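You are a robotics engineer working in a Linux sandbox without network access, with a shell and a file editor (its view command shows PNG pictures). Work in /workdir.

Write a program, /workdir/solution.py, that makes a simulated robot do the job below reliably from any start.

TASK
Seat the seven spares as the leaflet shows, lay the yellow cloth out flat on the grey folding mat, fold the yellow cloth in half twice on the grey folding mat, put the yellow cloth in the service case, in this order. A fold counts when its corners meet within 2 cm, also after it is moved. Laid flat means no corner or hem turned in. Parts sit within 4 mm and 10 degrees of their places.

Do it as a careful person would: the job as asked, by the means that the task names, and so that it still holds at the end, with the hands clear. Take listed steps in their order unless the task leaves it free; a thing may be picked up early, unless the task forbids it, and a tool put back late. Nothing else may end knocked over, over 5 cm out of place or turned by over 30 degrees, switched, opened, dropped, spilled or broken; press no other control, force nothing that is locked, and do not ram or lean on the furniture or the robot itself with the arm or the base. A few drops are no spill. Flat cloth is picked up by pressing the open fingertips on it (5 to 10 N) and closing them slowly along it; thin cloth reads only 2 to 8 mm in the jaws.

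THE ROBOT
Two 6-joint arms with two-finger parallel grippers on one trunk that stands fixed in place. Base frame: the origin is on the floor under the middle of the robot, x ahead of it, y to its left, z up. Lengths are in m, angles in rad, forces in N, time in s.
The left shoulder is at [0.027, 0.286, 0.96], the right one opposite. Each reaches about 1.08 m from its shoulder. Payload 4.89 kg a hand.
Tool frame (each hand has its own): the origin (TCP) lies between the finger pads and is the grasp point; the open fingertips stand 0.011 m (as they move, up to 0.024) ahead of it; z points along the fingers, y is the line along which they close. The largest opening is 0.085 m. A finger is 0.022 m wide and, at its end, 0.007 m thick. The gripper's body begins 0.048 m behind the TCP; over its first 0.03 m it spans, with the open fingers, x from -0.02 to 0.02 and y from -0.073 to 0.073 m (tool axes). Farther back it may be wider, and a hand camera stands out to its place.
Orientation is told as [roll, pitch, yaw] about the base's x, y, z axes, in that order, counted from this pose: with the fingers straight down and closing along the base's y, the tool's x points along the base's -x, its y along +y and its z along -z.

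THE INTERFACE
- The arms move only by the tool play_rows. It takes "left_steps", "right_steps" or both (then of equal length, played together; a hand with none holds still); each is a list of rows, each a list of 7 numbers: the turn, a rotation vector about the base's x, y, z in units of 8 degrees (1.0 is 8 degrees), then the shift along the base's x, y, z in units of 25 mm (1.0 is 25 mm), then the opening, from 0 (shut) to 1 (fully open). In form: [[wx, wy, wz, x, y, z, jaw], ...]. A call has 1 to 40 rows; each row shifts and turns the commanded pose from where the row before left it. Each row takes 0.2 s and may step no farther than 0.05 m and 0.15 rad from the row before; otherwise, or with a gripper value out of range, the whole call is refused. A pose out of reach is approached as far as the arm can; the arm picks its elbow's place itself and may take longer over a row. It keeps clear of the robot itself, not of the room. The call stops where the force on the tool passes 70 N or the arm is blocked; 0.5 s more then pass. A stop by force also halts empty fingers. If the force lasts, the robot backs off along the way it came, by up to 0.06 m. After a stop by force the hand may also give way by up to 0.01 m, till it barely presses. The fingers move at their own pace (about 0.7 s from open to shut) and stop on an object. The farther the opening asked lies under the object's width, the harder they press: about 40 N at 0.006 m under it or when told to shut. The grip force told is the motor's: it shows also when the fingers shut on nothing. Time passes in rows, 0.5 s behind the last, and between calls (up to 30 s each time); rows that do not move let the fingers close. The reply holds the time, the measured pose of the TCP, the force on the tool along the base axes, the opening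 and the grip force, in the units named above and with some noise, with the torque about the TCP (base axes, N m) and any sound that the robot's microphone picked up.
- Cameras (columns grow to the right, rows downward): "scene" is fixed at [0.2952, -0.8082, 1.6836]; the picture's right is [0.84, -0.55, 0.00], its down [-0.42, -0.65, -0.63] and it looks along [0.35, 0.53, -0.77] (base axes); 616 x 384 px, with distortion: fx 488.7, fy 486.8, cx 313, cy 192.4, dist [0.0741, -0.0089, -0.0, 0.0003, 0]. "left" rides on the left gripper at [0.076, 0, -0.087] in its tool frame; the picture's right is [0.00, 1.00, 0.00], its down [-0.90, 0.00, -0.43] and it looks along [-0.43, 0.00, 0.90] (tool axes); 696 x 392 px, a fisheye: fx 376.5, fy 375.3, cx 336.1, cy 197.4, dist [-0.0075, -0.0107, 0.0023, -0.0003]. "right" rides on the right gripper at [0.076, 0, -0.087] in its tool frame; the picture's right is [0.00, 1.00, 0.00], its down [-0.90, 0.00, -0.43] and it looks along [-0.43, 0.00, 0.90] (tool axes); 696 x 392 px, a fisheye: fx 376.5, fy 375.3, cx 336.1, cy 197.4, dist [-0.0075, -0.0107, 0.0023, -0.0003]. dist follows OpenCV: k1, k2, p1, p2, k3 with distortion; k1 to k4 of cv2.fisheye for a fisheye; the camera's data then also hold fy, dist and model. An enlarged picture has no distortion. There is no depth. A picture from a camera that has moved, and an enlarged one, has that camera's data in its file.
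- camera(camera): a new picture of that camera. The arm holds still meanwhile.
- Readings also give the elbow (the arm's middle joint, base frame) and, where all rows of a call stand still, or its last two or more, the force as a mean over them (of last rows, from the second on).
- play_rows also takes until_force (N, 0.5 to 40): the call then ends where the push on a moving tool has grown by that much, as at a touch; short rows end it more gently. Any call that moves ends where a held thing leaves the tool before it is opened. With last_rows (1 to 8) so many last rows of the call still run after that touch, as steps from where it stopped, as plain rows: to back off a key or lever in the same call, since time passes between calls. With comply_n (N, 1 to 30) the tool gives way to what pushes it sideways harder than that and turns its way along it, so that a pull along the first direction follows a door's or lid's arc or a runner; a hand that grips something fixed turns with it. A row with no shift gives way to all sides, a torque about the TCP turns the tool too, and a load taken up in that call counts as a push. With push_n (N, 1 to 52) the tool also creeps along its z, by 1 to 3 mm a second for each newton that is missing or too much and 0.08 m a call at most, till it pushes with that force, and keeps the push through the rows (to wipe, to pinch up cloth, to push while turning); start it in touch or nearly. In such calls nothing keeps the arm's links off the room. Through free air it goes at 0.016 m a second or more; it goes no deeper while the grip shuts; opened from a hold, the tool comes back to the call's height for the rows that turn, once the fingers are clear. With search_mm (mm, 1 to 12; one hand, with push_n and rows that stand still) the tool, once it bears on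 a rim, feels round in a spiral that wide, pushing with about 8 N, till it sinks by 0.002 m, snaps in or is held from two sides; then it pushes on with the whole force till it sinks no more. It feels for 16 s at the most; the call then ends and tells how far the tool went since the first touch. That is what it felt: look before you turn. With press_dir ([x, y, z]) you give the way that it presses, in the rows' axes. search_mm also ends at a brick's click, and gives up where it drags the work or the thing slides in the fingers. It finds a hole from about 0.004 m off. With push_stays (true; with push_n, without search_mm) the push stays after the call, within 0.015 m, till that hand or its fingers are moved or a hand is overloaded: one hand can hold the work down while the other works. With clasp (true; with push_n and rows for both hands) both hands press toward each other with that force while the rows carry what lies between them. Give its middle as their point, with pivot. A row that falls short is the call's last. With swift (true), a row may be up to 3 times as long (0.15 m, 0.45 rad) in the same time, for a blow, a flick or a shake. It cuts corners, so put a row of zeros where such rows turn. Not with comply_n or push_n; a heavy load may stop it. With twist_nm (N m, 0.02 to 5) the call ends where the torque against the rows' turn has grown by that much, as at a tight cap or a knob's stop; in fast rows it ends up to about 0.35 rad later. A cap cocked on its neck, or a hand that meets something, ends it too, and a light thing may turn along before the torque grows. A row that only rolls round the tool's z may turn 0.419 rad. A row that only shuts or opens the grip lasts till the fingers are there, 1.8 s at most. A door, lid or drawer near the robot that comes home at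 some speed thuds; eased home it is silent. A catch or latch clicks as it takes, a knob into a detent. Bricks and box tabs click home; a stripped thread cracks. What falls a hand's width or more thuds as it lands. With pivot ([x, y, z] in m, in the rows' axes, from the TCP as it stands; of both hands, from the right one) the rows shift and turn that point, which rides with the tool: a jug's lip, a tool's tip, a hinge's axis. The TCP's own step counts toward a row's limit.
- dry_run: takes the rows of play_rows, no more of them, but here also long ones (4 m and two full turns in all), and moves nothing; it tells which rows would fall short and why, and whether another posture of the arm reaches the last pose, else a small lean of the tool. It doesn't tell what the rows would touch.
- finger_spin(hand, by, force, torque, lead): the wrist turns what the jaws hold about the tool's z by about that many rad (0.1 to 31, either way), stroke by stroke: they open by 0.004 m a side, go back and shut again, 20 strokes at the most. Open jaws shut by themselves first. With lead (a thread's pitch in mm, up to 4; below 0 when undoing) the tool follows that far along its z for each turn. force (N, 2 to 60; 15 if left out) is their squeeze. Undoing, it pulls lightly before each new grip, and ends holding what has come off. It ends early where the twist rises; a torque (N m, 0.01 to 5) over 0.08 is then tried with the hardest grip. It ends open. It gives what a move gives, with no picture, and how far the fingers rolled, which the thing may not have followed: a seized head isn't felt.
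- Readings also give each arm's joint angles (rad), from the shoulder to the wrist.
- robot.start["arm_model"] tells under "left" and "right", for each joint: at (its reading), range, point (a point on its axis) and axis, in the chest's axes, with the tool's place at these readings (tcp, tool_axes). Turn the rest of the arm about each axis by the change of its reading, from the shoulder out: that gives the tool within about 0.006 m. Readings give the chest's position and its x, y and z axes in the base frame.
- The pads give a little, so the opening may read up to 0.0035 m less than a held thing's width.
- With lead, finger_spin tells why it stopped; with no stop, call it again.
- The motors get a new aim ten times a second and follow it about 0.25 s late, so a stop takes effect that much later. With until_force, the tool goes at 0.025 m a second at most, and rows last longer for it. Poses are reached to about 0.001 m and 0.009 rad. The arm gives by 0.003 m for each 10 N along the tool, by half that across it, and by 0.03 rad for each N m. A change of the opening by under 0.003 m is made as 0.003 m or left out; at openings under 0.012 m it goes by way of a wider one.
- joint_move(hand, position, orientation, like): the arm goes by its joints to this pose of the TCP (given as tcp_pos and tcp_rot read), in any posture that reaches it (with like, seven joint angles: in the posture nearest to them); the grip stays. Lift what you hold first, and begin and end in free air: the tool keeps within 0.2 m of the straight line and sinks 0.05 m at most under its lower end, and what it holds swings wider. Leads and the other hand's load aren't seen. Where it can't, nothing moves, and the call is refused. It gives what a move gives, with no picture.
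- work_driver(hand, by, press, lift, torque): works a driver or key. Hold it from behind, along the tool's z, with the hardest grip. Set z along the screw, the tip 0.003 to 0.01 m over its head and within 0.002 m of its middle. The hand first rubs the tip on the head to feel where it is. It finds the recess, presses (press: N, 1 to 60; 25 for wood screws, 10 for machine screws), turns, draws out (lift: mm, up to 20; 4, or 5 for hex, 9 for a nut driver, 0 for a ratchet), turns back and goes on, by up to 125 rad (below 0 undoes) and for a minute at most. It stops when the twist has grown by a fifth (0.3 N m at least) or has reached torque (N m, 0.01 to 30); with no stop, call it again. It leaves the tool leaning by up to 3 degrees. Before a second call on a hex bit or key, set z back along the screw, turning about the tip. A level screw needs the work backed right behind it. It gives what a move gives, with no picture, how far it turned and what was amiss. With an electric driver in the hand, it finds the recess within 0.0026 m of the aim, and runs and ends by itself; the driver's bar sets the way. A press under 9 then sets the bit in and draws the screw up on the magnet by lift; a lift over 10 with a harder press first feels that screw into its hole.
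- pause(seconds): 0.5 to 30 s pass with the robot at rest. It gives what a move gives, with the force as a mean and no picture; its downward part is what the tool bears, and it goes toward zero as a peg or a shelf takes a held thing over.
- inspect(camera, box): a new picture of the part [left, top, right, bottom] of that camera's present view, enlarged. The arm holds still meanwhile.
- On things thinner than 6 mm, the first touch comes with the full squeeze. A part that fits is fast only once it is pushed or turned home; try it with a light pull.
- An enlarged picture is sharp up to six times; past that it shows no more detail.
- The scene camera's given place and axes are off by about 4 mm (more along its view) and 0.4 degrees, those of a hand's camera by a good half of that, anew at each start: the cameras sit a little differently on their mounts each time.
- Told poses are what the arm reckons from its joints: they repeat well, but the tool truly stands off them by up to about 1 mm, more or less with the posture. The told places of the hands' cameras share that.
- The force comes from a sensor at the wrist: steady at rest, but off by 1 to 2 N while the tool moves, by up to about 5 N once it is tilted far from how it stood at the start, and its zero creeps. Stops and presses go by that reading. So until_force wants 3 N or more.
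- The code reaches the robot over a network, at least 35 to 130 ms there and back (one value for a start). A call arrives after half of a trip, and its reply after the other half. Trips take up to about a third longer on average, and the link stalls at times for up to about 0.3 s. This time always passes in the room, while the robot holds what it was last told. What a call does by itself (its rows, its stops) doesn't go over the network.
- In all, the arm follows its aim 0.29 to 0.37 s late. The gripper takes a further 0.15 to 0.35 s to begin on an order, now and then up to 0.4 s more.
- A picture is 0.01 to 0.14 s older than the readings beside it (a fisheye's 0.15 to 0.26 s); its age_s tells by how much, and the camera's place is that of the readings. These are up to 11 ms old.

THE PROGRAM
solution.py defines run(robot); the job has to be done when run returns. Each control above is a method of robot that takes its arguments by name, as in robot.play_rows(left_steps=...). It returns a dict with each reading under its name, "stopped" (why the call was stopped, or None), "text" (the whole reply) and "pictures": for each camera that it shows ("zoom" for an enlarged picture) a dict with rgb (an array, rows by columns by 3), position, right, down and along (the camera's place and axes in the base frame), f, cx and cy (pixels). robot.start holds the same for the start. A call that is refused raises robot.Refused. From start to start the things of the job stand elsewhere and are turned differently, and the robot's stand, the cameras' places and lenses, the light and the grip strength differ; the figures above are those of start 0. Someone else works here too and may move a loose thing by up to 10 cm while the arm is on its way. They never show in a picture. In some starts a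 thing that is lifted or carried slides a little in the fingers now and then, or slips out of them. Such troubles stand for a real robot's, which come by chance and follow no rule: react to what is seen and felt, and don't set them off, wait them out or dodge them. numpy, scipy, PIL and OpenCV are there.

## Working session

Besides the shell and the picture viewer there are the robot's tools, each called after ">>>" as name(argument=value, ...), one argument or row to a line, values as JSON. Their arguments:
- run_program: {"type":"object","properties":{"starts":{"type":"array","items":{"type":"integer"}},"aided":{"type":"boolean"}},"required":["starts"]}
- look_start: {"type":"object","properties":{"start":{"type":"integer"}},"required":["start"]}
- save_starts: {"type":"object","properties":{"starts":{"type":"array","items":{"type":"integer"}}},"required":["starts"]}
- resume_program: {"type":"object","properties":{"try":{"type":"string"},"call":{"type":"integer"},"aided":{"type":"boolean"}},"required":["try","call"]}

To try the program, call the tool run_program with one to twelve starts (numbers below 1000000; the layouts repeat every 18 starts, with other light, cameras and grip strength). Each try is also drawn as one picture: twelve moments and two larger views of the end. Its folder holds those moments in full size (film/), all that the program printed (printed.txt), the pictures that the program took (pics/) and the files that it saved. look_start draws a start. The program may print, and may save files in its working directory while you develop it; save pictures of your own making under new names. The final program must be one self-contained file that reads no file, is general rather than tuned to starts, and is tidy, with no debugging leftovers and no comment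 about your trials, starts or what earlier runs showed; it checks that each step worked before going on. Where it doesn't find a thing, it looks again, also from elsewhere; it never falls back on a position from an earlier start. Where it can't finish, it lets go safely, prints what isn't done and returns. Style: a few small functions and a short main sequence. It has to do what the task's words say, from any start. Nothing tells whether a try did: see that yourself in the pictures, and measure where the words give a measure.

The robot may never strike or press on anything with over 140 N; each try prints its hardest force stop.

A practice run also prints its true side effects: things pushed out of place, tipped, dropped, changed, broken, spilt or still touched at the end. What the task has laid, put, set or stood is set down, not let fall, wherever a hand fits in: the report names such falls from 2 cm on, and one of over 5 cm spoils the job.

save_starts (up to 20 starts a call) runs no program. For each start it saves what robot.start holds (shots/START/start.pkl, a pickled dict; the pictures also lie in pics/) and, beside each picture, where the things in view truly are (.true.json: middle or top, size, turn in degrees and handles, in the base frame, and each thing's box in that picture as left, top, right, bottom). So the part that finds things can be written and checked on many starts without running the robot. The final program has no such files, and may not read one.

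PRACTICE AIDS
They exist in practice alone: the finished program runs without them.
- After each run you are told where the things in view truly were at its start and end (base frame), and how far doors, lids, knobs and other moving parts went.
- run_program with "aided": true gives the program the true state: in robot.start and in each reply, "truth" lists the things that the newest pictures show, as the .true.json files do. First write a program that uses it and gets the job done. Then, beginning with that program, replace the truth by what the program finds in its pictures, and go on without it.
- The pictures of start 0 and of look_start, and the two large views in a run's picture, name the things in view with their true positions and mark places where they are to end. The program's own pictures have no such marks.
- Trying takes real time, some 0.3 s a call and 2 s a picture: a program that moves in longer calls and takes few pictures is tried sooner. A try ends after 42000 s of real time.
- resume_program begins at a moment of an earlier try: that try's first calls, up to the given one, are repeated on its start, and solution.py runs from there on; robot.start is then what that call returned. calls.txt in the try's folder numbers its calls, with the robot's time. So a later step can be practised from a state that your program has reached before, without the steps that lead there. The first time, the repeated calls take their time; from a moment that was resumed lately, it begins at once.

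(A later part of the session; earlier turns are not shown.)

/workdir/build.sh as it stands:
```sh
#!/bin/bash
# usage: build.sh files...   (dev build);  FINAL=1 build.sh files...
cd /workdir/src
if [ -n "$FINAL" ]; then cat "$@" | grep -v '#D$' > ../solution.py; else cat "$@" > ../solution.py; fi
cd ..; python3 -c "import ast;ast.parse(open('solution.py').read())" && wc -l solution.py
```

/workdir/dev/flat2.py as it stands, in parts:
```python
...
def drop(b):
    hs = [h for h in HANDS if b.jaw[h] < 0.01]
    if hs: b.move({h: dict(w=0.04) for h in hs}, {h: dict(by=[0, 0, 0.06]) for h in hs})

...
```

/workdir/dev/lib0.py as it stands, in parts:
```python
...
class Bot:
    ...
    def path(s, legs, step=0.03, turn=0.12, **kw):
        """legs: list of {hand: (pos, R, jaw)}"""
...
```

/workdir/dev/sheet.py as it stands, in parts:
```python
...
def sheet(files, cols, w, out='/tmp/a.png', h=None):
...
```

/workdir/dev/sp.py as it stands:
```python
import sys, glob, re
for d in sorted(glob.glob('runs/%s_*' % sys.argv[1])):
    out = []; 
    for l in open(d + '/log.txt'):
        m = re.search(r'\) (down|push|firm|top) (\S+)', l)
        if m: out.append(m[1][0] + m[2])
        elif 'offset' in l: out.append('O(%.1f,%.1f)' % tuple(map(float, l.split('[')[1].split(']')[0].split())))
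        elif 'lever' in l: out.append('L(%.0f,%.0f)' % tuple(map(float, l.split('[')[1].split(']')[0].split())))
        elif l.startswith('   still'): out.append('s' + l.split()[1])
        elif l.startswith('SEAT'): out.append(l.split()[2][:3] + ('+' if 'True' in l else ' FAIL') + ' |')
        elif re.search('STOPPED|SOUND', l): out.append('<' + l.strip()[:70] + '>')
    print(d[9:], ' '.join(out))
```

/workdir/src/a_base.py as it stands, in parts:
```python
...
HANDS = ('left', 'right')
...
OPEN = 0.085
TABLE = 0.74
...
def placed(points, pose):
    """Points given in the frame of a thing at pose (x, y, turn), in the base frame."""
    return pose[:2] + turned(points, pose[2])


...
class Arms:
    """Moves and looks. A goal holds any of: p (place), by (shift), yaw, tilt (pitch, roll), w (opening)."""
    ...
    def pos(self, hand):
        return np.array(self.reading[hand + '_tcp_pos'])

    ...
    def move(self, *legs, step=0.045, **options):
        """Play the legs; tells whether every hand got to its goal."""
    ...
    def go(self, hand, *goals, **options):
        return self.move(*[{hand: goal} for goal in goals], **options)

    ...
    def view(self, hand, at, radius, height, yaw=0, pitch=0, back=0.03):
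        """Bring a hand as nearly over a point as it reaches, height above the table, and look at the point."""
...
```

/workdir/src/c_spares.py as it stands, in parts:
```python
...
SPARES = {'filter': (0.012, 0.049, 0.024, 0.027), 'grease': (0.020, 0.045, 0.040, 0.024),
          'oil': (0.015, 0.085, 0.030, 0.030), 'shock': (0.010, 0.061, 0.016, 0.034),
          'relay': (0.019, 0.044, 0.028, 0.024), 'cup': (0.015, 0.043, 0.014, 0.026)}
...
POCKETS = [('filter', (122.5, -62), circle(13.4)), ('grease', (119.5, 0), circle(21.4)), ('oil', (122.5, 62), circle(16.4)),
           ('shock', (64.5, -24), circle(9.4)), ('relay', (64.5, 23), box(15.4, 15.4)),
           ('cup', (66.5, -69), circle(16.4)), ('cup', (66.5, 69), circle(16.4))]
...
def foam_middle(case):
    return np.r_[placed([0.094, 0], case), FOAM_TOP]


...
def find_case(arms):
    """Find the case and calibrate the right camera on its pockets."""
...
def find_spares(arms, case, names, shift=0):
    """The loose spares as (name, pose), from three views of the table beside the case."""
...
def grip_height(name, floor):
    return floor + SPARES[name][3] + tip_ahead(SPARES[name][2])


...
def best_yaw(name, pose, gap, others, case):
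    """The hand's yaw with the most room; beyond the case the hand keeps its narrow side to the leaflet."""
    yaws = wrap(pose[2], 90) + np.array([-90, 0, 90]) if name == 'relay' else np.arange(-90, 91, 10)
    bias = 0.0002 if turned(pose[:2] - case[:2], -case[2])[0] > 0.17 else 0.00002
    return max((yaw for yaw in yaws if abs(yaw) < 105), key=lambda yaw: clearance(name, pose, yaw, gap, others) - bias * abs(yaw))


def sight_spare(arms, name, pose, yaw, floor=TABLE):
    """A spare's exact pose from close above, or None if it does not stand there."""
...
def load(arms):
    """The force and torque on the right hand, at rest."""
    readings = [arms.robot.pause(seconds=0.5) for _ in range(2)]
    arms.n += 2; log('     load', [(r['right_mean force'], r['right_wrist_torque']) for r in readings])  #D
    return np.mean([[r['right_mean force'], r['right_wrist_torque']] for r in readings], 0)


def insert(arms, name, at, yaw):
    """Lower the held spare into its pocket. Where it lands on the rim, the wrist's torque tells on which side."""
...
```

>>> run_program(
  starts=[17,4,22,23,25,26],
  aided=true,
)

```text
start 17: the program ran to its end; ended at 312 s after 227 calls; force stops 0; side effects: none; picture: runs/019_start17/film.png
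truly, at the start (base frame, m): oil bottle middle [0.477, -0.294, 0.782], turned -4.0 degrees; grease pot middle [0.381, -0.353, 0.762], turned -58.0 degrees; filter cartridge middle [0.485, -0.496, 0.764], turned 82.0 degrees; spare relay middle [0.562, -0.474, 0.762], turned 3.0 degrees; shock absorber middle [0.65, -0.379, 0.77], turned -166.0 degrees; suction cup middle [0.568, -0.39, 0.761], turned 111.0 degrees; suction cup middle [0.623, -0.282, 0.761], turned -71.0 degrees; yellow cloth middle [0.442, 0.478, 0.756], its own corners [[0.406, 0.552, 0.741], [0.406, 0.464, 0.743], [0.455, 0.348, 0.741], [0.505, 0.466, 0.747]], 23% lying open; grey folding mat top [0.488, 0.143, 0.742], turned -90.0 degrees; case top [0.411, -0.15, 0.744], turned -90.0 degrees; service case middle [0.47, -0.15, 0.752], turned -90.0 degrees; leaflet middle [0.81, -0.159, 0.873], turned -91.0 degrees
truly, at the end (base frame, m): oil bottle middle [0.594, -0.087, 0.786], turned -75.0 degrees; grease pot middle [0.588, -0.149, 0.766], turned -109.0 degrees; filter cartridge middle [0.593, -0.212, 0.769], turned 82.0 degrees; spare relay middle [0.562, -0.474, 0.762], turned 3.0 degrees; shock absorber middle [0.65, -0.379, 0.77], turned -166.0 degrees; suction cup middle [0.568, -0.39, 0.761], turned 111.0 degrees; suction cup middle [0.623, -0.282, 0.761], turned -71.0 degrees; yellow cloth middle [0.442, 0.478, 0.756], its own corners [[0.406, 0.552, 0.741], [0.406, 0.464, 0.743], [0.455, 0.348, 0.741], [0.505, 0.466, 0.747]], 23% lying open; grey folding mat top [0.488, 0.143, 0.742], turned -90.0 degrees; case top [0.412, -0.149, 0.744], turned -90.0 degrees; service case middle [0.471, -0.15, 0.752], turned -90.0 degrees
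not done: the shock could not be seated

start 4: the program ran to its end; ended at 873 s after 670 calls; force stops 0; side effects: none; picture: runs/019_start4/film.png
truly, at the start (base frame, m): oil bottle middle [0.587, -0.482, 0.782], turned -54.0 degrees; grease pot middle [0.892, -0.469, 0.762], turned 78.0 degrees; filter cartridge middle [0.785, -0.481, 0.764], turned -173.0 degrees; spare relay middle [0.793, -0.647, 0.762], turned -53.0 degrees; shock absorber middle [0.735, -0.557, 0.77], turned -1.0 degrees; suction cup middle [0.668, -0.472, 0.761], turned 156.0 degrees; suction cup middle [0.657, -0.666, 0.761], turned 96.0 degrees; yellow cloth middle [0.782, 0.294, 0.756], its own corners [[0.777, 0.376, 0.741], [0.751, 0.291, 0.742], [0.762, 0.162, 0.743], [0.717, 0.314, 0.746]], 24% lying open; grey folding mat top [0.738, -0.007, 0.742], turned -90.0 degrees; case top [0.661, -0.3, 0.744], turned -90.0 degrees; service case middle [0.72, -0.3, 0.752], turned -90.0 degrees
truly, at the end (base frame, m): oil bottle middle [0.843, -0.238, 0.786], turned -113.0 degrees; grease pot middle [0.839, -0.301, 0.766], turned 29.0 degrees; filter cartridge middle [0.843, -0.363, 0.769], turned -173.0 degrees; spare relay middle [0.785, -0.278, 0.766], turned 180.0 degrees; shock absorber middle [0.784, -0.324, 0.774], turned 7.0 degrees; suction cup middle [0.785, -0.232, 0.765], turned 90.0 degrees; suction cup middle [0.785, -0.369, 0.765], turned -1.0 degrees; yellow cloth middle [0.782, 0.294, 0.756], its own corners [[0.777, 0.376, 0.741], [0.751, 0.291, 0.742], [0.762, 0.162, 0.743], [0.717, 0.314, 0.746]], 24% lying open; grey folding mat top [0.738, -0.007, 0.742], turned -90.0 degrees; case top [0.661, -0.301, 0.744], turned -90.0 degrees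; service case middle [0.72, -0.301, 0.752], turned -90.0 degrees; leaflet middle [1.071, -0.297, 0.873], turned -80.0 degrees

start 22: the program ran to its end; ended at 413 s after 297 calls; force stops 0; side effects: none; picture: runs/019_start22/film.png
truly, at the start (base frame, m): oil bottle middle [0.587, -0.482, 0.782], turned -54.0 degrees; grease pot middle [0.892, -0.469, 0.762], turned 78.0 degrees; filter cartridge middle [0.785, -0.481, 0.764], turned -173.0 degrees; spare relay middle [0.793, -0.647, 0.762], turned -53.0 degrees; shock absorber middle [0.735, -0.557, 0.77], turned -1.0 degrees; suction cup middle [0.668, -0.472, 0.761], turned 156.0 degrees; suction cup middle [0.657, -0.666, 0.761], turned 96.0 degrees; yellow cloth middle [0.782, 0.294, 0.756], its own corners [[0.777, 0.376, 0.741], [0.751, 0.291, 0.742], [0.762, 0.162, 0.743], [0.717, 0.314, 0.746]], 24% lying open; grey folding mat top [0.738, -0.007, 0.742], turned -90.0 degrees; case top [0.661, -0.3, 0.744], turned -90.0 degrees
truly, at the end (base frame, m): oil bottle middle [0.844, -0.239, 0.786], turned -113.0 degrees; grease pot middle [0.839, -0.299, 0.766], turned 28.0 degrees; filter cartridge middle [0.843, -0.362, 0.769], turned -173.0 degrees; spare relay middle [0.72, -0.481, 0.754], turned -154.0 degrees; shock absorber middle [0.785, -0.324, 0.774], turned -7.0 degrees; suction cup middle [0.66, -0.477, 0.761], turned 142.0 degrees; suction cup middle [0.657, -0.666, 0.761], turned 96.0 degrees; yellow cloth middle [0.782, 0.294, 0.756], its own corners [[0.777, 0.376, 0.741], [0.751, 0.291, 0.742], [0.762, 0.162, 0.743], [0.717, 0.314, 0.746]], 24% lying open; grey folding mat top [0.738, -0.007, 0.742], turned -90.0 degrees; case top [0.662, -0.299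, 0.744], turned -90.0 degrees; service case middle [0.721, -0.299, 0.752], turned -90.0 degrees; leaflet middle [1.071, -0.297, 0.873], turned -80.0 degrees
not done: the relay could not be seated

start 23: the program ran to its end; ended at 404 s after 292 calls; force stops 0; side effects: none; picture: runs/019_start23/film.png
truly, at the start (base frame, m): oil bottle middle [0.745, -0.353, 0.782], turned -79.0 degrees; grease pot middle [0.556, -0.467, 0.762], turned -44.0 degrees; filter cartridge middle [0.623, -0.359, 0.764], turned -164.0 degrees; spare relay middle [0.72, -0.419, 0.762], turned -159.0 degrees; shock absorber middle [0.656, -0.448, 0.77], turned -2.0 degrees; suction cup middle [0.812, -0.382, 0.761], turned -62.0 degrees; suction cup middle [0.687, -0.347, 0.761], turned 118.0 degrees; yellow cloth middle [0.692, 0.316, 0.759], its own corners [[0.726, 0.387, 0.741], [0.675, 0.313, 0.742], [0.617, 0.207, 0.743], [0.639, 0.377, 0.745]], 27% lying open; grey folding mat top [0.688, 0.093, 0.742], turned -90.0 degrees; case top [0.611, -0.2, 0.744], turned -90.0 degrees; service case middle [0.67, -0.2, 0.752], turned -90.0 degrees; leaflet middle [0.985, -0.148, 0.873], turned -90.0 degrees
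truly, at the end (base frame, m): oil bottle middle [0.794, -0.139, 0.786], turned -160.0 degrees; grease pot middle [0.79, -0.203, 0.766], turned -94.0 degrees; filter cartridge middle [0.792, -0.263, 0.768], turned -164.0 degrees; spare relay middle [0.736, -0.18, 0.766], turned -90.0 degrees; shock absorber middle [0.734, -0.227, 0.774], turned -2.0 degrees; suction cup middle [0.736, -0.134, 0.765], turned -122.0 degrees; suction cup middle [0.735, -0.272, 0.765], turned 28.0 degrees; yellow cloth middle [0.692, 0.316, 0.759], its own corners [[0.726, 0.387, 0.741], [0.675, 0.313, 0.742], [0.617, 0.207, 0.743], [0.639, 0.377, 0.745]], 27% lying open; grey folding mat top [0.688, 0.093, 0.742], turned -90.0 degrees; case top [0.611, -0.202, 0.744], turned -90.0 degrees; service case middle [0.67, -0.202, 0.752], turned -90.0 degrees; leaflet middle [0.985, -0.148, 0.873], turned -90.0 degrees

start 25: the program ran to its end; ended at 258 s after 192 calls; force stops 0; side effects: none; picture: runs/019_start25/film.png
truly, at the start (base frame, m): oil bottle middle [0.706, -0.586, 0.782], turned 12.0 degrees; grease pot middle [0.834, -0.428, 0.762], turned 146.0 degrees; filter cartridge middle [0.678, -0.408, 0.764], turned -180.0 degrees; spare relay middle [0.714, -0.457, 0.762], turned 127.0 degrees; shock absorber middle [0.579, -0.393, 0.77], turned -14.0 degrees; suction cup middle [0.63, -0.455, 0.761], turned 70.0 degrees; suction cup middle [0.784, -0.562, 0.761], turned -161.0 degrees; yellow cloth middle [0.682, 0.306, 0.756], its own corners [[0.669, 0.399, 0.741], [0.664, 0.311, 0.741], [0.666, 0.165, 0.743], [0.779, 0.339, 0.741]], 31% lying open; grey folding mat top [0.738, 0.043, 0.742], turned -90.0 degrees; case top [0.661, -0.25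, 0.744], turned -90.0 degrees; service case middle [0.72, -0.25, 0.752], turned -90.0 degrees
truly, at the end (base frame, m): oil bottle middle [0.826, -0.165, 0.778], turned 6.0 degrees; grease pot middle [0.84, -0.25, 0.766], turned 97.0 degrees; filter cartridge middle [0.842, -0.312, 0.769], turned -149.0 degrees; spare relay middle [0.714, -0.457, 0.762], turned 127.0 degrees; shock absorber middle [0.579, -0.393, 0.77], turned -14.0 degrees; suction cup middle [0.63, -0.455, 0.761], turned 70.0 degrees; suction cup middle [0.784, -0.562, 0.761], turned -161.0 degrees; yellow cloth middle [0.682, 0.306, 0.756], its own corners [[0.669, 0.399, 0.741], [0.664, 0.311, 0.741], [0.666, 0.165, 0.743], [0.779, 0.339, 0.741]], 31% lying open; grey folding mat top [0.738, 0.043, 0.742], turned -90.0 degrees; case top [0.661, -0.25, 0.744], turned -90.0 degrees; service case middle [0.72, -0.25, 0.752], turned -90.0 degrees
not done: the oil could not be seated

start 26: the program ran to its end; ended at 185 s after 125 calls; force stops 0; side effects: none; picture: runs/019_start26/film.png
truly, at the start (base frame, m): oil bottle middle [0.915, -0.437, 0.782], turned -35.0 degrees; grease pot middle [0.866, -0.615, 0.762], turned 156.0 degrees; filter cartridge middle [0.664, -0.47, 0.764], turned -76.0 degrees; spare relay middle [0.787, -0.508, 0.762], turned 1.0 degrees; shock absorber middle [0.716, -0.5, 0.77], turned 161.0 degrees; suction cup middle [0.672, -0.546, 0.761], turned 86.0 degrees; suction cup middle [0.764, -0.58, 0.761], turned 141.0 degrees; yellow cloth middle [0.816, 0.244, 0.756], its own corners [[0.833, 0.31, 0.741], [0.793, 0.242, 0.742], [0.776, 0.12, 0.749], [0.844, 0.247, 0.774]], 20% lying open; grey folding mat top [0.788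, -0.007, 0.742], turned -90.0 degrees; case top [0.711, -0.3, 0.744], turned -90.0 degrees; service case middle [0.77, -0.3, 0.752], turned -90.0 degrees
truly, at the end (base frame, m): oil bottle middle [0.915, -0.437, 0.782], turned -35.0 degrees; grease pot middle [0.891, -0.297, 0.766], turned 106.0 degrees; filter cartridge middle [0.892, -0.361, 0.768], turned -76.0 degrees; spare relay middle [0.787, -0.508, 0.762], turned 1.0 degrees; shock absorber middle [0.716, -0.5, 0.77], turned 161.0 degrees; suction cup middle [0.672, -0.546, 0.761], turned 86.0 degrees; suction cup middle [0.764, -0.58, 0.761], turned 141.0 degrees; yellow cloth middle [0.816, 0.244, 0.756], its own corners [[0.833, 0.31, 0.741], [0.793, 0.242, 0.742], [0.776, 0.12, 0.749], [0.844, 0.247, 0.774]], 20% lying open; grey folding mat top [0.788, -0.007, 0.742], turned -90.0 degrees; case top [0.711, -0.3, 0.744], turned -90.0 degrees; service case middle [0.77, -0.299, 0.752], turned -90.0 degrees
not done: the grease could not be seated
```

```bash
cd /workdir; python3 dev/sp.py 019; grep -m4 load runs/019_start17/log.txt
```

```text
start17 s0.85 d12.9 p11.2 L(-18,-16) f0.2 t-0.5 fil+ | s0.44 O(0.6,3.4) d15.7 p15.6 L(10,18) d15.6 p15.5 L(16,13) d13.7 p5.2 L(-28,-23) t-0.7 gre+ | s0.57 <STOPPED 119 stopped in row 4 (right hand): the held thing left the too> oil FAIL | s0.58 O(3.3,-1.2) d14.3 p3.8 L(14,5) t-0.7 oil+ | s0.23 sho FAIL | s0.21 sho FAIL | s0.22 sho FAIL |
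start22 s0.86 d13.9 p11.7 L(4,11) f0.1 t-0.4 fil+ | s0.44 O(0.6,3.4) d16.1 p16.0 L(20,16) d16.0 p16.0 L(-18,-12) d15.8 p15.7 L(-5,12) d13.9 p0.0 L(22,-3) t-0.6 gre+ | s0.58 O(3.3,-1.2) d14.8 p14.5 L(9,-9) d14.1 p-0.4 L(-5,-7) t-0.4 oil+ | s0.48 O(0.6,-3.4) d16.2 p16.3 L(-12,-0) d16.2 p16.2 L(-1,-5) d16.3 p16.3 L(1,-4) d14.9 p0.3 L(17,8) t-0.5 sho+ | s0.81 <STOPPED 221 stopped in row 8 (right hand): the held thing left the too> <SOUND 221 ['heard: thud']> rel FAIL | s0.70 rel FAIL | s0.52 rel FAIL | s0.67 rel FAIL | s0.68 rel FAIL |
start23 s0.87 d-0.1 t-0.4 fil+ | s0.45 O(2.7,2.2) d14.8 p14.6 L(14,3) d16.0 p15.9 L(-5,28) d0.1 t-0.6 gre+ | s0.57 O(3.3,1.2) d16.1 p16.0 L(-4,0) d16.3 p16.2 L(16,-3) d14.2 p0.4 L(-8,3) t-0.3 oil+ | s0.69 O(1.8,-3.0) d16.3 p16.3 L(25,-15) d0.2 t-0.3 sho+ | s0.93 O(1.8,-3.0) d15.3 p15.4 L(-13,-20) d13.3 p-0.6 L(13,-16) t-0.4 rel+ | s0.62 O(-1.8,-3.0) d16.1 p16.0 L(-2,-6) d14.5 p9.3 L(9,-23) t-1.3 cup+ | s0.58 O(-3.5,0.0) d-0.7 t-0.9 cup+ |
start25 s0.86 d14.0 p11.9 L(-7,2) f0.1 t-0.4 fil+ | s0.53 O(0.6,3.4) d15.9 p15.8 L(-10,16) d15.9 p15.8 L(-9,18) d14.2 p14.2 L(16,18) d-0.1 t-0.7 gre+ | s0.61 <STOPPED 123 stopped in row 4 (right hand): the held thing left the too> oil FAIL | s0.60 O(3.3,1.2) <STOPPED 160 stopped in row 8 (right hand): the held thing left the too> d13.3 p12.4 L(-17,8) oil FAIL |
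start26 s0.92 d-0.6 t-0.9 fil+ | s0.31 O(2.7,2.2) d0.4 t-0.7 gre FAIL |
start4 s0.87 d12.9 p10.2 L(-8,10) f-2.9 t-0.2 fil+ | s0.51 O(0.6,3.4) d15.9 p15.6 L(6,23) d15.7 p15.4 L(1,20) d13.1 p0.3 L(11,-3) t-0.1 gre+ | s0.61 O(3.5,-0.0) d16.1 p16.1 L(16,1) d14.6 p0.2 L(1,-6) t-0.2 oil+ | s0.23 sho FAIL | s0.33 O(-3.3,-1.2) d16.4 p16.2 L(-12,-4) d16.0 p16.0 L(-10,-6) d16.0 p15.9 L(-7,8) d16.1 p15.9 L(-3,-9) d15.6 p15.5 L(-8,-6) d15.7 p15.5 L(-7,16) d16.2 p15.7 L(-10,3) d16.8 p16.8 L(0,-9) sho FAIL | s0.31 O(-3.3,1.2) d16.0 p16.3 L(1,-2) f15.8 d16.3 p16.3 L(16,4) d16.3 p16.4 L(-1,-1) f16.2 d16.2 p16.2 L(-5,-5) d16.3 p16.3 L(0,-2) f16.2 d16.3 p16.3 L(-5,-25) d16.3 p16.3 L(2,3) f16.3 d16.3 p16.2 L(12,16) sho FAIL | s0.24 sho FAIL | s0.33 O(1.8,3.0) d15.1 p0.7 L(9,-3) t-0.4 sho+ | s0.81 O(3.3,1.2) d15.9 p15.9 L(8,-4) d14.5 p-0.1 L(9,18) t-0.2 rel+ | s0.64 O(2.7,-2.2) d15.9 p15.4 L(-5,-17) d15.3 p14.6 L(1,-6) d14.5 p13.6 L(12,-14) d13.3 p12.1 L(8,-9) d12.5 p11.4 L(10,-19) d12.2 p11.4 L(10,-16) d11.0 p10.5 L(0,-15) d13.3 p12.5 L(5,-34) cup FAIL | s0.66 O(0.6,-3.4) d15.4 p15.0 L(2,-9) d14.9 p14.4 L(7,-10) d14.1 p13.6 L(-3,-13) d13.2 p12.3 L(-0,-24) d12.4 p11.9 L(7,-19) d12.1 p11.6 L(12,-12) d12.0 p11.4 L(11,-18) d11.5 p11.1 L(-6,-11) cup FAIL | s0.66 O(-1.8,-3.0) d16.1 p15.4 L(-0,-21) d0.5 t-0.8 cup+ | s0.67 O(-1.8,-3.0) d14.9 p2.6 L(-6,-13) t-0.6 cup+ |
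     load [([-0.8, -0.65, 1.51], [0.08, -0.1, 0.0]), ([-0.77, -0.61, 1.45], [0.09, -0.1, 0.0])]
     load [([1.22, 0.02, 9.62], [-0.02, -0.05, 0.0]), ([1.21, -0.02, 9.59], [-0.01, -0.06, -0.01])]
     load [([-0.49, -0.15, 0.27], [0.02, -0.06, -0.02]), ([-0.48, -0.12, 0.23], [0.02, -0.07, -0.02])]
     load [([-3.22, -1.32, 10.56], [0.15, -0.04, 0.02]), ([-3.04, -1.23, 10.49], [0.16, -0.05, 0.01])]
```

```bash
cd /workdir; sed -i "/if name != 'filter': at = at + 0.0035/d" src/c_spares.py; cat > src/m_drop.py <<'E'


def run(robot):
    arms = Arms(robot)
    arms.move({hand: dict(by=[0, 0, TABLE + 0.46 - arms.pos(hand)[2]]) for hand in HANDS})
    arms.go('left', dict(p=[0.42, 0.4, TABLE + 0.46], yaw=0))
    case = find_case(arms)
    loose = find_spares(arms, case, [p[0] for p in POCKETS])
    rng = np.random.default_rng(int(case[0] * 1e6))
    order = rng.permutation(len(loose))
    spots = [foam_middle(case)[:2] + [0, 0.04], foam_middle(case)[:2] + [0, -0.04], placed([-0.06, 0], case), placed([-0.05, 0.22], case)]
    for n, i in enumerate(order):
        name, pose = loose[i]
        pose = sight_spare(arms, name, pose, 0)
        if pose is None: continue
        yaw = best_yaw(name, pose, 0.018, [loose[j] for j in order[n + 1:]], case); width = SPARES[name][2]
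        arms.go('right', dict(p=[*pose[:2], TABLE + 0.135], yaw=yaw, w=width + 0.018), dict(p=[*pose[:2], grip_height(name, TABLE)]), step=0.02)
        arms.go('right', dict(w=width - 0.012))
        at = spots[n] if n < 4 else pose[:2]
        arms.go('right', dict(by=[0, 0, 0.105]), dict(p=[*at, TABLE + 0.155], yaw=rng.uniform(-60, 60), tilt=(rng.uniform(5, 20), rng.uniform(-15, 15))))
        arms.go('right', dict(w=OPEN))
    D = dict(case=case, sets=[], close=[]); T = {}
    for mid in placed([0.03, -0.23], case), placed([0.03, 0.04], case):
        pics = []
        for dx, dy, yaw in (0.04, 0.05, 55), (-0.04, 0, 0), (0.04, -0.02, -55):
            pics.append(arms.view('right', np.r_[mid + [dx, dy], TABLE], 0.27, 0.38, yaw, 5))
            T.update({str(t['centre']): t for t in arms.truth if 'size' in t and 'centre' in t and t['size'][0] < 0.05})
        D['sets'].append((mid, pics))
    for t in T.values():
        if t['centre'][2] > 0.7: D['close'].append((t, [arms.view('right', np.array(t['centre']), 0.07, 0.17, yaw, 0, 0.0) for yaw in (-50, 50)]))
    pickle.dump(D, open('drop.pkl', 'wb'))
E
./build.sh a_base.py b_see.py c_spares.py m_drop.py
```

```text
603 solution.py
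```

>>> run_program(
  starts=[20,27,29,32,35],
  aided=true,
)

```text
start 20: the program ran to its end; ended at 211 s after 134 calls; force stops 0; side effects: sk cup1 on the floor; picture: runs/020_start20/film.png
truly, at the start (base frame, m): oil bottle middle [0.721, -0.407, 0.782], turned 119.0 degrees; grease pot middle [0.813, -0.306, 0.762], turned 61.0 degrees; filter cartridge middle [0.666, -0.455, 0.764], turned -89.0 degrees; spare relay middle [0.461, -0.425, 0.762], turned 104.0 degrees; shock absorber middle [0.487, -0.337, 0.77], turned 34.0 degrees; suction cup middle [0.615, -0.368, 0.761], turned 58.0 degrees; suction cup middle [0.552, -0.362, 0.761], turned -19.0 degrees; yellow cloth middle [0.602, 0.428, 0.756], its own corners [[0.614, 0.514, 0.741], [0.58, 0.437, 0.741], [0.576, 0.295, 0.743], [0.517, 0.453, 0.744]], 29% lying open; grey folding mat top [0.638, 0.143, 0.742], turned -90.0 degrees; case top [0.561, -0.15, 0.744], turned -90.0 degrees; service case middle [0.62, -0.15, 0.752], turned -90.0 degrees; leaflet middle [0.997, -0.173, 0.873], turned -91.0 degrees
truly, at the end (base frame, m): oil bottle middle [0.711, -0.406, 0.755], turned 95.0 degrees; grease pot middle [0.743, -0.148, 0.772], turned -12.0 degrees; filter cartridge middle [0.699, -0.133, 0.772], turned -31.0 degrees; spare relay middle [0.465, -0.489, 0.762], turned 106.0 degrees; shock absorber middle [0.481, -0.349, 0.751], turned -53.0 degrees; suction cup middle [0.603, -0.205, 0.757], turned -54.0 degrees; suction cup middle [-0.433, 0.285, 0.021], turned 173.0 degrees; yellow cloth middle [0.602, 0.428, 0.756], its own corners [[0.614, 0.514, 0.741], [0.58, 0.437, 0.741], [0.576, 0.295, 0.743], [0.517, 0.453, 0.744]], 29% lying open; grey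 folding mat top [0.638, 0.143, 0.742], turned -90.0 degrees; case top [0.561, -0.15, 0.744], turned -90.0 degrees; service case middle [0.62, -0.15, 0.752], turned -90.0 degrees; leaflet middle [0.997, -0.173, 0.873], turned -91.0 degrees

start 27: the program ran to its end; ended at 216 s after 140 calls; force stops 0; side effects: none; picture: runs/020_start27/film.png
truly, at the start (base frame, m): oil bottle middle [0.596, -0.418, 0.782], turned -74.0 degrees; grease pot middle [0.727, -0.577, 0.762], turned 83.0 degrees; filter cartridge middle [0.535, -0.46, 0.764], turned -36.0 degrees; spare relay middle [0.771, -0.384, 0.762], turned -3.0 degrees; shock absorber middle [0.689, -0.383, 0.77], turned -36.0 degrees; suction cup middle [0.827, -0.437, 0.761], turned 128.0 degrees; suction cup middle [0.541, -0.405, 0.761], turned -92.0 degrees; yellow cloth middle [0.605, 0.3, 0.759], its own corners [[0.656, 0.361, 0.741], [0.65, 0.301, 0.741], [0.52, 0.244, 0.741], [0.649, 0.259, 0.741]], 24% lying open; grey folding mat top [0.688, 0.043, 0.742], turned -90.0 degrees; case top [0.611, -0.25, 0.744], turned -90.0 degrees; service case middle [0.67, -0.25, 0.752], turned -90.0 degrees
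truly, at the end (base frame, m): oil bottle middle [0.728, -0.315, 0.774], turned 29.0 degrees; grease pot middle [0.844, -0.263, 0.762], turned 80.0 degrees; filter cartridge middle [0.606, -0.516, 0.752], turned -80.0 degrees; spare relay middle [0.665, -0.183, 0.758], turned 0.0 degrees; shock absorber middle [0.629, -0.027, 0.772], turned -102.0 degrees; suction cup middle [0.833, -0.294, 0.764], turned 69.0 degrees; suction cup middle [0.679, -0.389, 0.753], turned 163.0 degrees; yellow cloth middle [0.605, 0.3, 0.759], its own corners [[0.656, 0.361, 0.741], [0.65, 0.301, 0.741], [0.52, 0.244, 0.741], [0.649, 0.259, 0.741]], 24% lying open; grey folding mat top [0.688, 0.043, 0.742], turned -90.0 degrees; case top [0.611, -0.25, 0.744], turned -90.0 degrees; service case middle [0.67, -0.25, 0.752], turned -90.0 degrees; leaflet middle [0.996, -0.174, 0.873], turned -104.0 degrees

start 29: the program ran to its end; ended at 205 s after 130 calls; force stops 0; side effects: sk filter on the floor; picture: runs/020_start29/film.png
truly, at the start (base frame, m): oil bottle middle [0.803, -0.432, 0.782], turned 118.0 degrees; grease pot middle [0.537, -0.457, 0.762], turned 60.0 degrees; filter cartridge middle [0.811, -0.483, 0.764], turned -111.0 degrees; spare relay middle [0.727, -0.472, 0.762], turned 104.0 degrees; shock absorber middle [0.649, -0.605, 0.77], turned 89.0 degrees; suction cup middle [0.751, -0.568, 0.761], turned -89.0 degrees; suction cup middle [0.665, -0.525, 0.761], turned -108.0 degrees; yellow cloth middle [0.686, 0.376, 0.754], its own corners [[0.705, 0.445, 0.741], [0.659, 0.373, 0.741], [0.62, 0.259, 0.741], [0.605, 0.367, 0.758]], 25% lying open; grey folding mat top [0.688, 0.043, 0.742], turned -90.0 degrees; case top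 [0.611, -0.25, 0.744], turned -90.0 degrees; service case middle [0.67, -0.25, 0.752], turned -90.0 degrees
truly, at the end (base frame, m): oil bottle middle [0.608, -0.512, 0.755], turned 174.0 degrees; grease pot middle [0.562, -0.46, 0.762], turned 56.0 degrees; filter cartridge middle [0.977, -0.963, 0.012], turned -118.0 degrees; spare relay middle [0.853, -0.303, 0.762], turned 137.0 degrees; shock absorber middle [0.636, -0.069, 0.753], turned 123.0 degrees; suction cup middle [0.628, -0.214, 0.757], turned 123.0 degrees; suction cup middle [0.737, -0.202, 0.774], turned -92.0 degrees; yellow cloth middle [0.686, 0.376, 0.754], its own corners [[0.705, 0.445, 0.741], [0.659, 0.373, 0.741], [0.62, 0.259, 0.741], [0.605, 0.367, 0.758]], 25% lying open; grey folding mat top [0.688, 0.043, 0.742], turned -90.0 degrees; case top [0.611, -0.25, 0.744], turned -90.0 degrees; service case middle [0.67, -0.25, 0.752], turned -90.0 degrees; leaflet middle [0.968, -0.339, 0.873], turned -96.0 degrees

start 32: the program ran to its end; ended at 225 s after 140 calls; force stops 0; side effects: none; picture: runs/020_start32/film.png
truly, at the start (base frame, m): oil bottle middle [0.74, -0.381, 0.782], turned -55.0 degrees; grease pot middle [0.772, -0.297, 0.762], turned 154.0 degrees; filter cartridge middle [0.901, -0.245, 0.764], turned 14.0 degrees; spare relay middle [0.696, -0.284, 0.762], turned 16.0 degrees; shock absorber middle [0.582, -0.279, 0.77], turned -59.0 degrees; suction cup middle [0.528, -0.294, 0.761], turned 20.0 degrees; suction cup middle [0.531, -0.45, 0.761], turned 20.0 degrees; yellow cloth middle [0.675, 0.438, 0.757], its own corners [[0.701, 0.497, 0.741], [0.661, 0.436, 0.742], [0.589, 0.335, 0.743], [0.711, 0.442, 0.769]],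 20% lying open; grey folding mat top [0.688, 0.193, 0.742], turned -90.0 degrees; case top [0.611, -0.1, 0.744], turned -90.0 degrees; service case middle [0.67, -0.1, 0.752], turned -90.0 degrees
truly, at the end (base frame, m): oil bottle middle [0.748, -0.322, 0.755], turned -8.0 degrees; grease pot middle [0.811, -0.272, 0.762], turned 169.0 degrees; filter cartridge middle [0.647, -0.071, 0.756], turned -56.0 degrees; spare relay middle [0.695, -0.311, 0.754], turned 44.0 degrees; shock absorber middle [0.809, -0.162, 0.771], turned -65.0 degrees; suction cup middle [0.533, 0.012, 0.764], turned 1.0 degrees; suction cup middle [0.727, -0.118, 0.771], turned 131.0 degrees; yellow cloth middle [0.675, 0.438, 0.757], its own corners [[0.701, 0.497, 0.741], [0.661, 0.436, 0.742], [0.589, 0.335, 0.743], [0.711, 0.442, 0.769]], 20% lying open; grey folding mat top [0.688, 0.193, 0.742], turned -90.0 degrees; case top [0.611, -0.1, 0.744], turned -90.0 degrees; service case middle [0.67, -0.1, 0.752], turned -90.0 degrees; leaflet middle [1.043, -0.052, 0.873], turned -88.0 degrees

start 35: the program ran to its end; ended at 222 s after 140 calls; force stops 0; side effects: none; picture: runs/020_start35/film.png
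truly, at the start (base frame, m): oil bottle middle [0.477, -0.294, 0.782], turned -4.0 degrees; grease pot middle [0.381, -0.353, 0.762], turned -58.0 degrees; filter cartridge middle [0.485, -0.496, 0.764], turned 82.0 degrees; spare relay middle [0.562, -0.474, 0.762], turned 3.0 degrees; shock absorber middle [0.65, -0.379, 0.77], turned -166.0 degrees; suction cup middle [0.568, -0.39, 0.761], turned 111.0 degrees; suction cup middle [0.623, -0.282, 0.761], turned -71.0 degrees; yellow cloth middle [0.442, 0.478, 0.756], its own corners [[0.406, 0.552, 0.741], [0.406, 0.464, 0.743], [0.455, 0.348, 0.741], [0.505, 0.466, 0.747]], 23% lying open; grey folding mat top [0.488, 0.143, 0.742], turned -90.0 degrees; case top [0.411, -0.15, 0.744], turned -90.0 degrees; leaflet middle [0.81, -0.159, 0.873], turned -91.0 degrees; service case middle [0.47, -0.15, 0.752], turned -90.0 degrees
truly, at the end (base frame, m): oil bottle middle [0.475, 0.101, 0.757], turned -61.0 degrees; grease pot middle [0.442, -0.361, 0.76], turned -98.0 degrees; filter cartridge middle [0.633, -0.458, 0.752], turned 105.0 degrees; spare relay middle [0.693, -0.072, 0.754], turned -79.0 degrees; shock absorber middle [0.681, -0.13, 0.751], turned -65.0 degrees; suction cup middle [0.427, -0.175, 0.757], turned 23.0 degrees; suction cup middle [0.377, -0.134, 0.758], turned -115.0 degrees; yellow cloth middle [0.442, 0.478, 0.756], its own corners [[0.406, 0.552, 0.741], [0.406, 0.464, 0.743], [0.455, 0.348, 0.741], [0.505, 0.466, 0.747]], 23% lying open; grey folding mat top [0.488, 0.143, 0.742], turned -90.0 degrees; case top [0.411, -0.15, 0.744], turned -90.0 degrees; service case middle [0.47, -0.15, 0.752], turned -90.0 degrees; leaflet middle [0.81, -0.159, 0.873], turned -91.0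 degrees
```

```bash
cd /workdir; python3 - <<'E'
import glob, pickle, cv2, numpy as np, sys
sys.path.insert(0,'dev'); from sheet import sheet
ims=[]
for f in sorted(glob.glob('runs/020_*/drop.pkl')):
    D=pickle.load(open(f,'rb')); row=[]
    for t,p in sorted(D['close'],key=lambda c:c[0]['name']):
        im=cv2.resize(p[0]['rgb'][...,::-1],(270,270)); cv2.putText(im,'%s t%d z%d'%(t['name'][:7],t['tilt'],t['centre'][2]*1000-740),(3,16),0,0.55,(255,255,255),2); row.append(im)
    ims+=row+[im*0]*(7-len(row))
sheet(ims,7,270)
E
```

```text
(no output)
```

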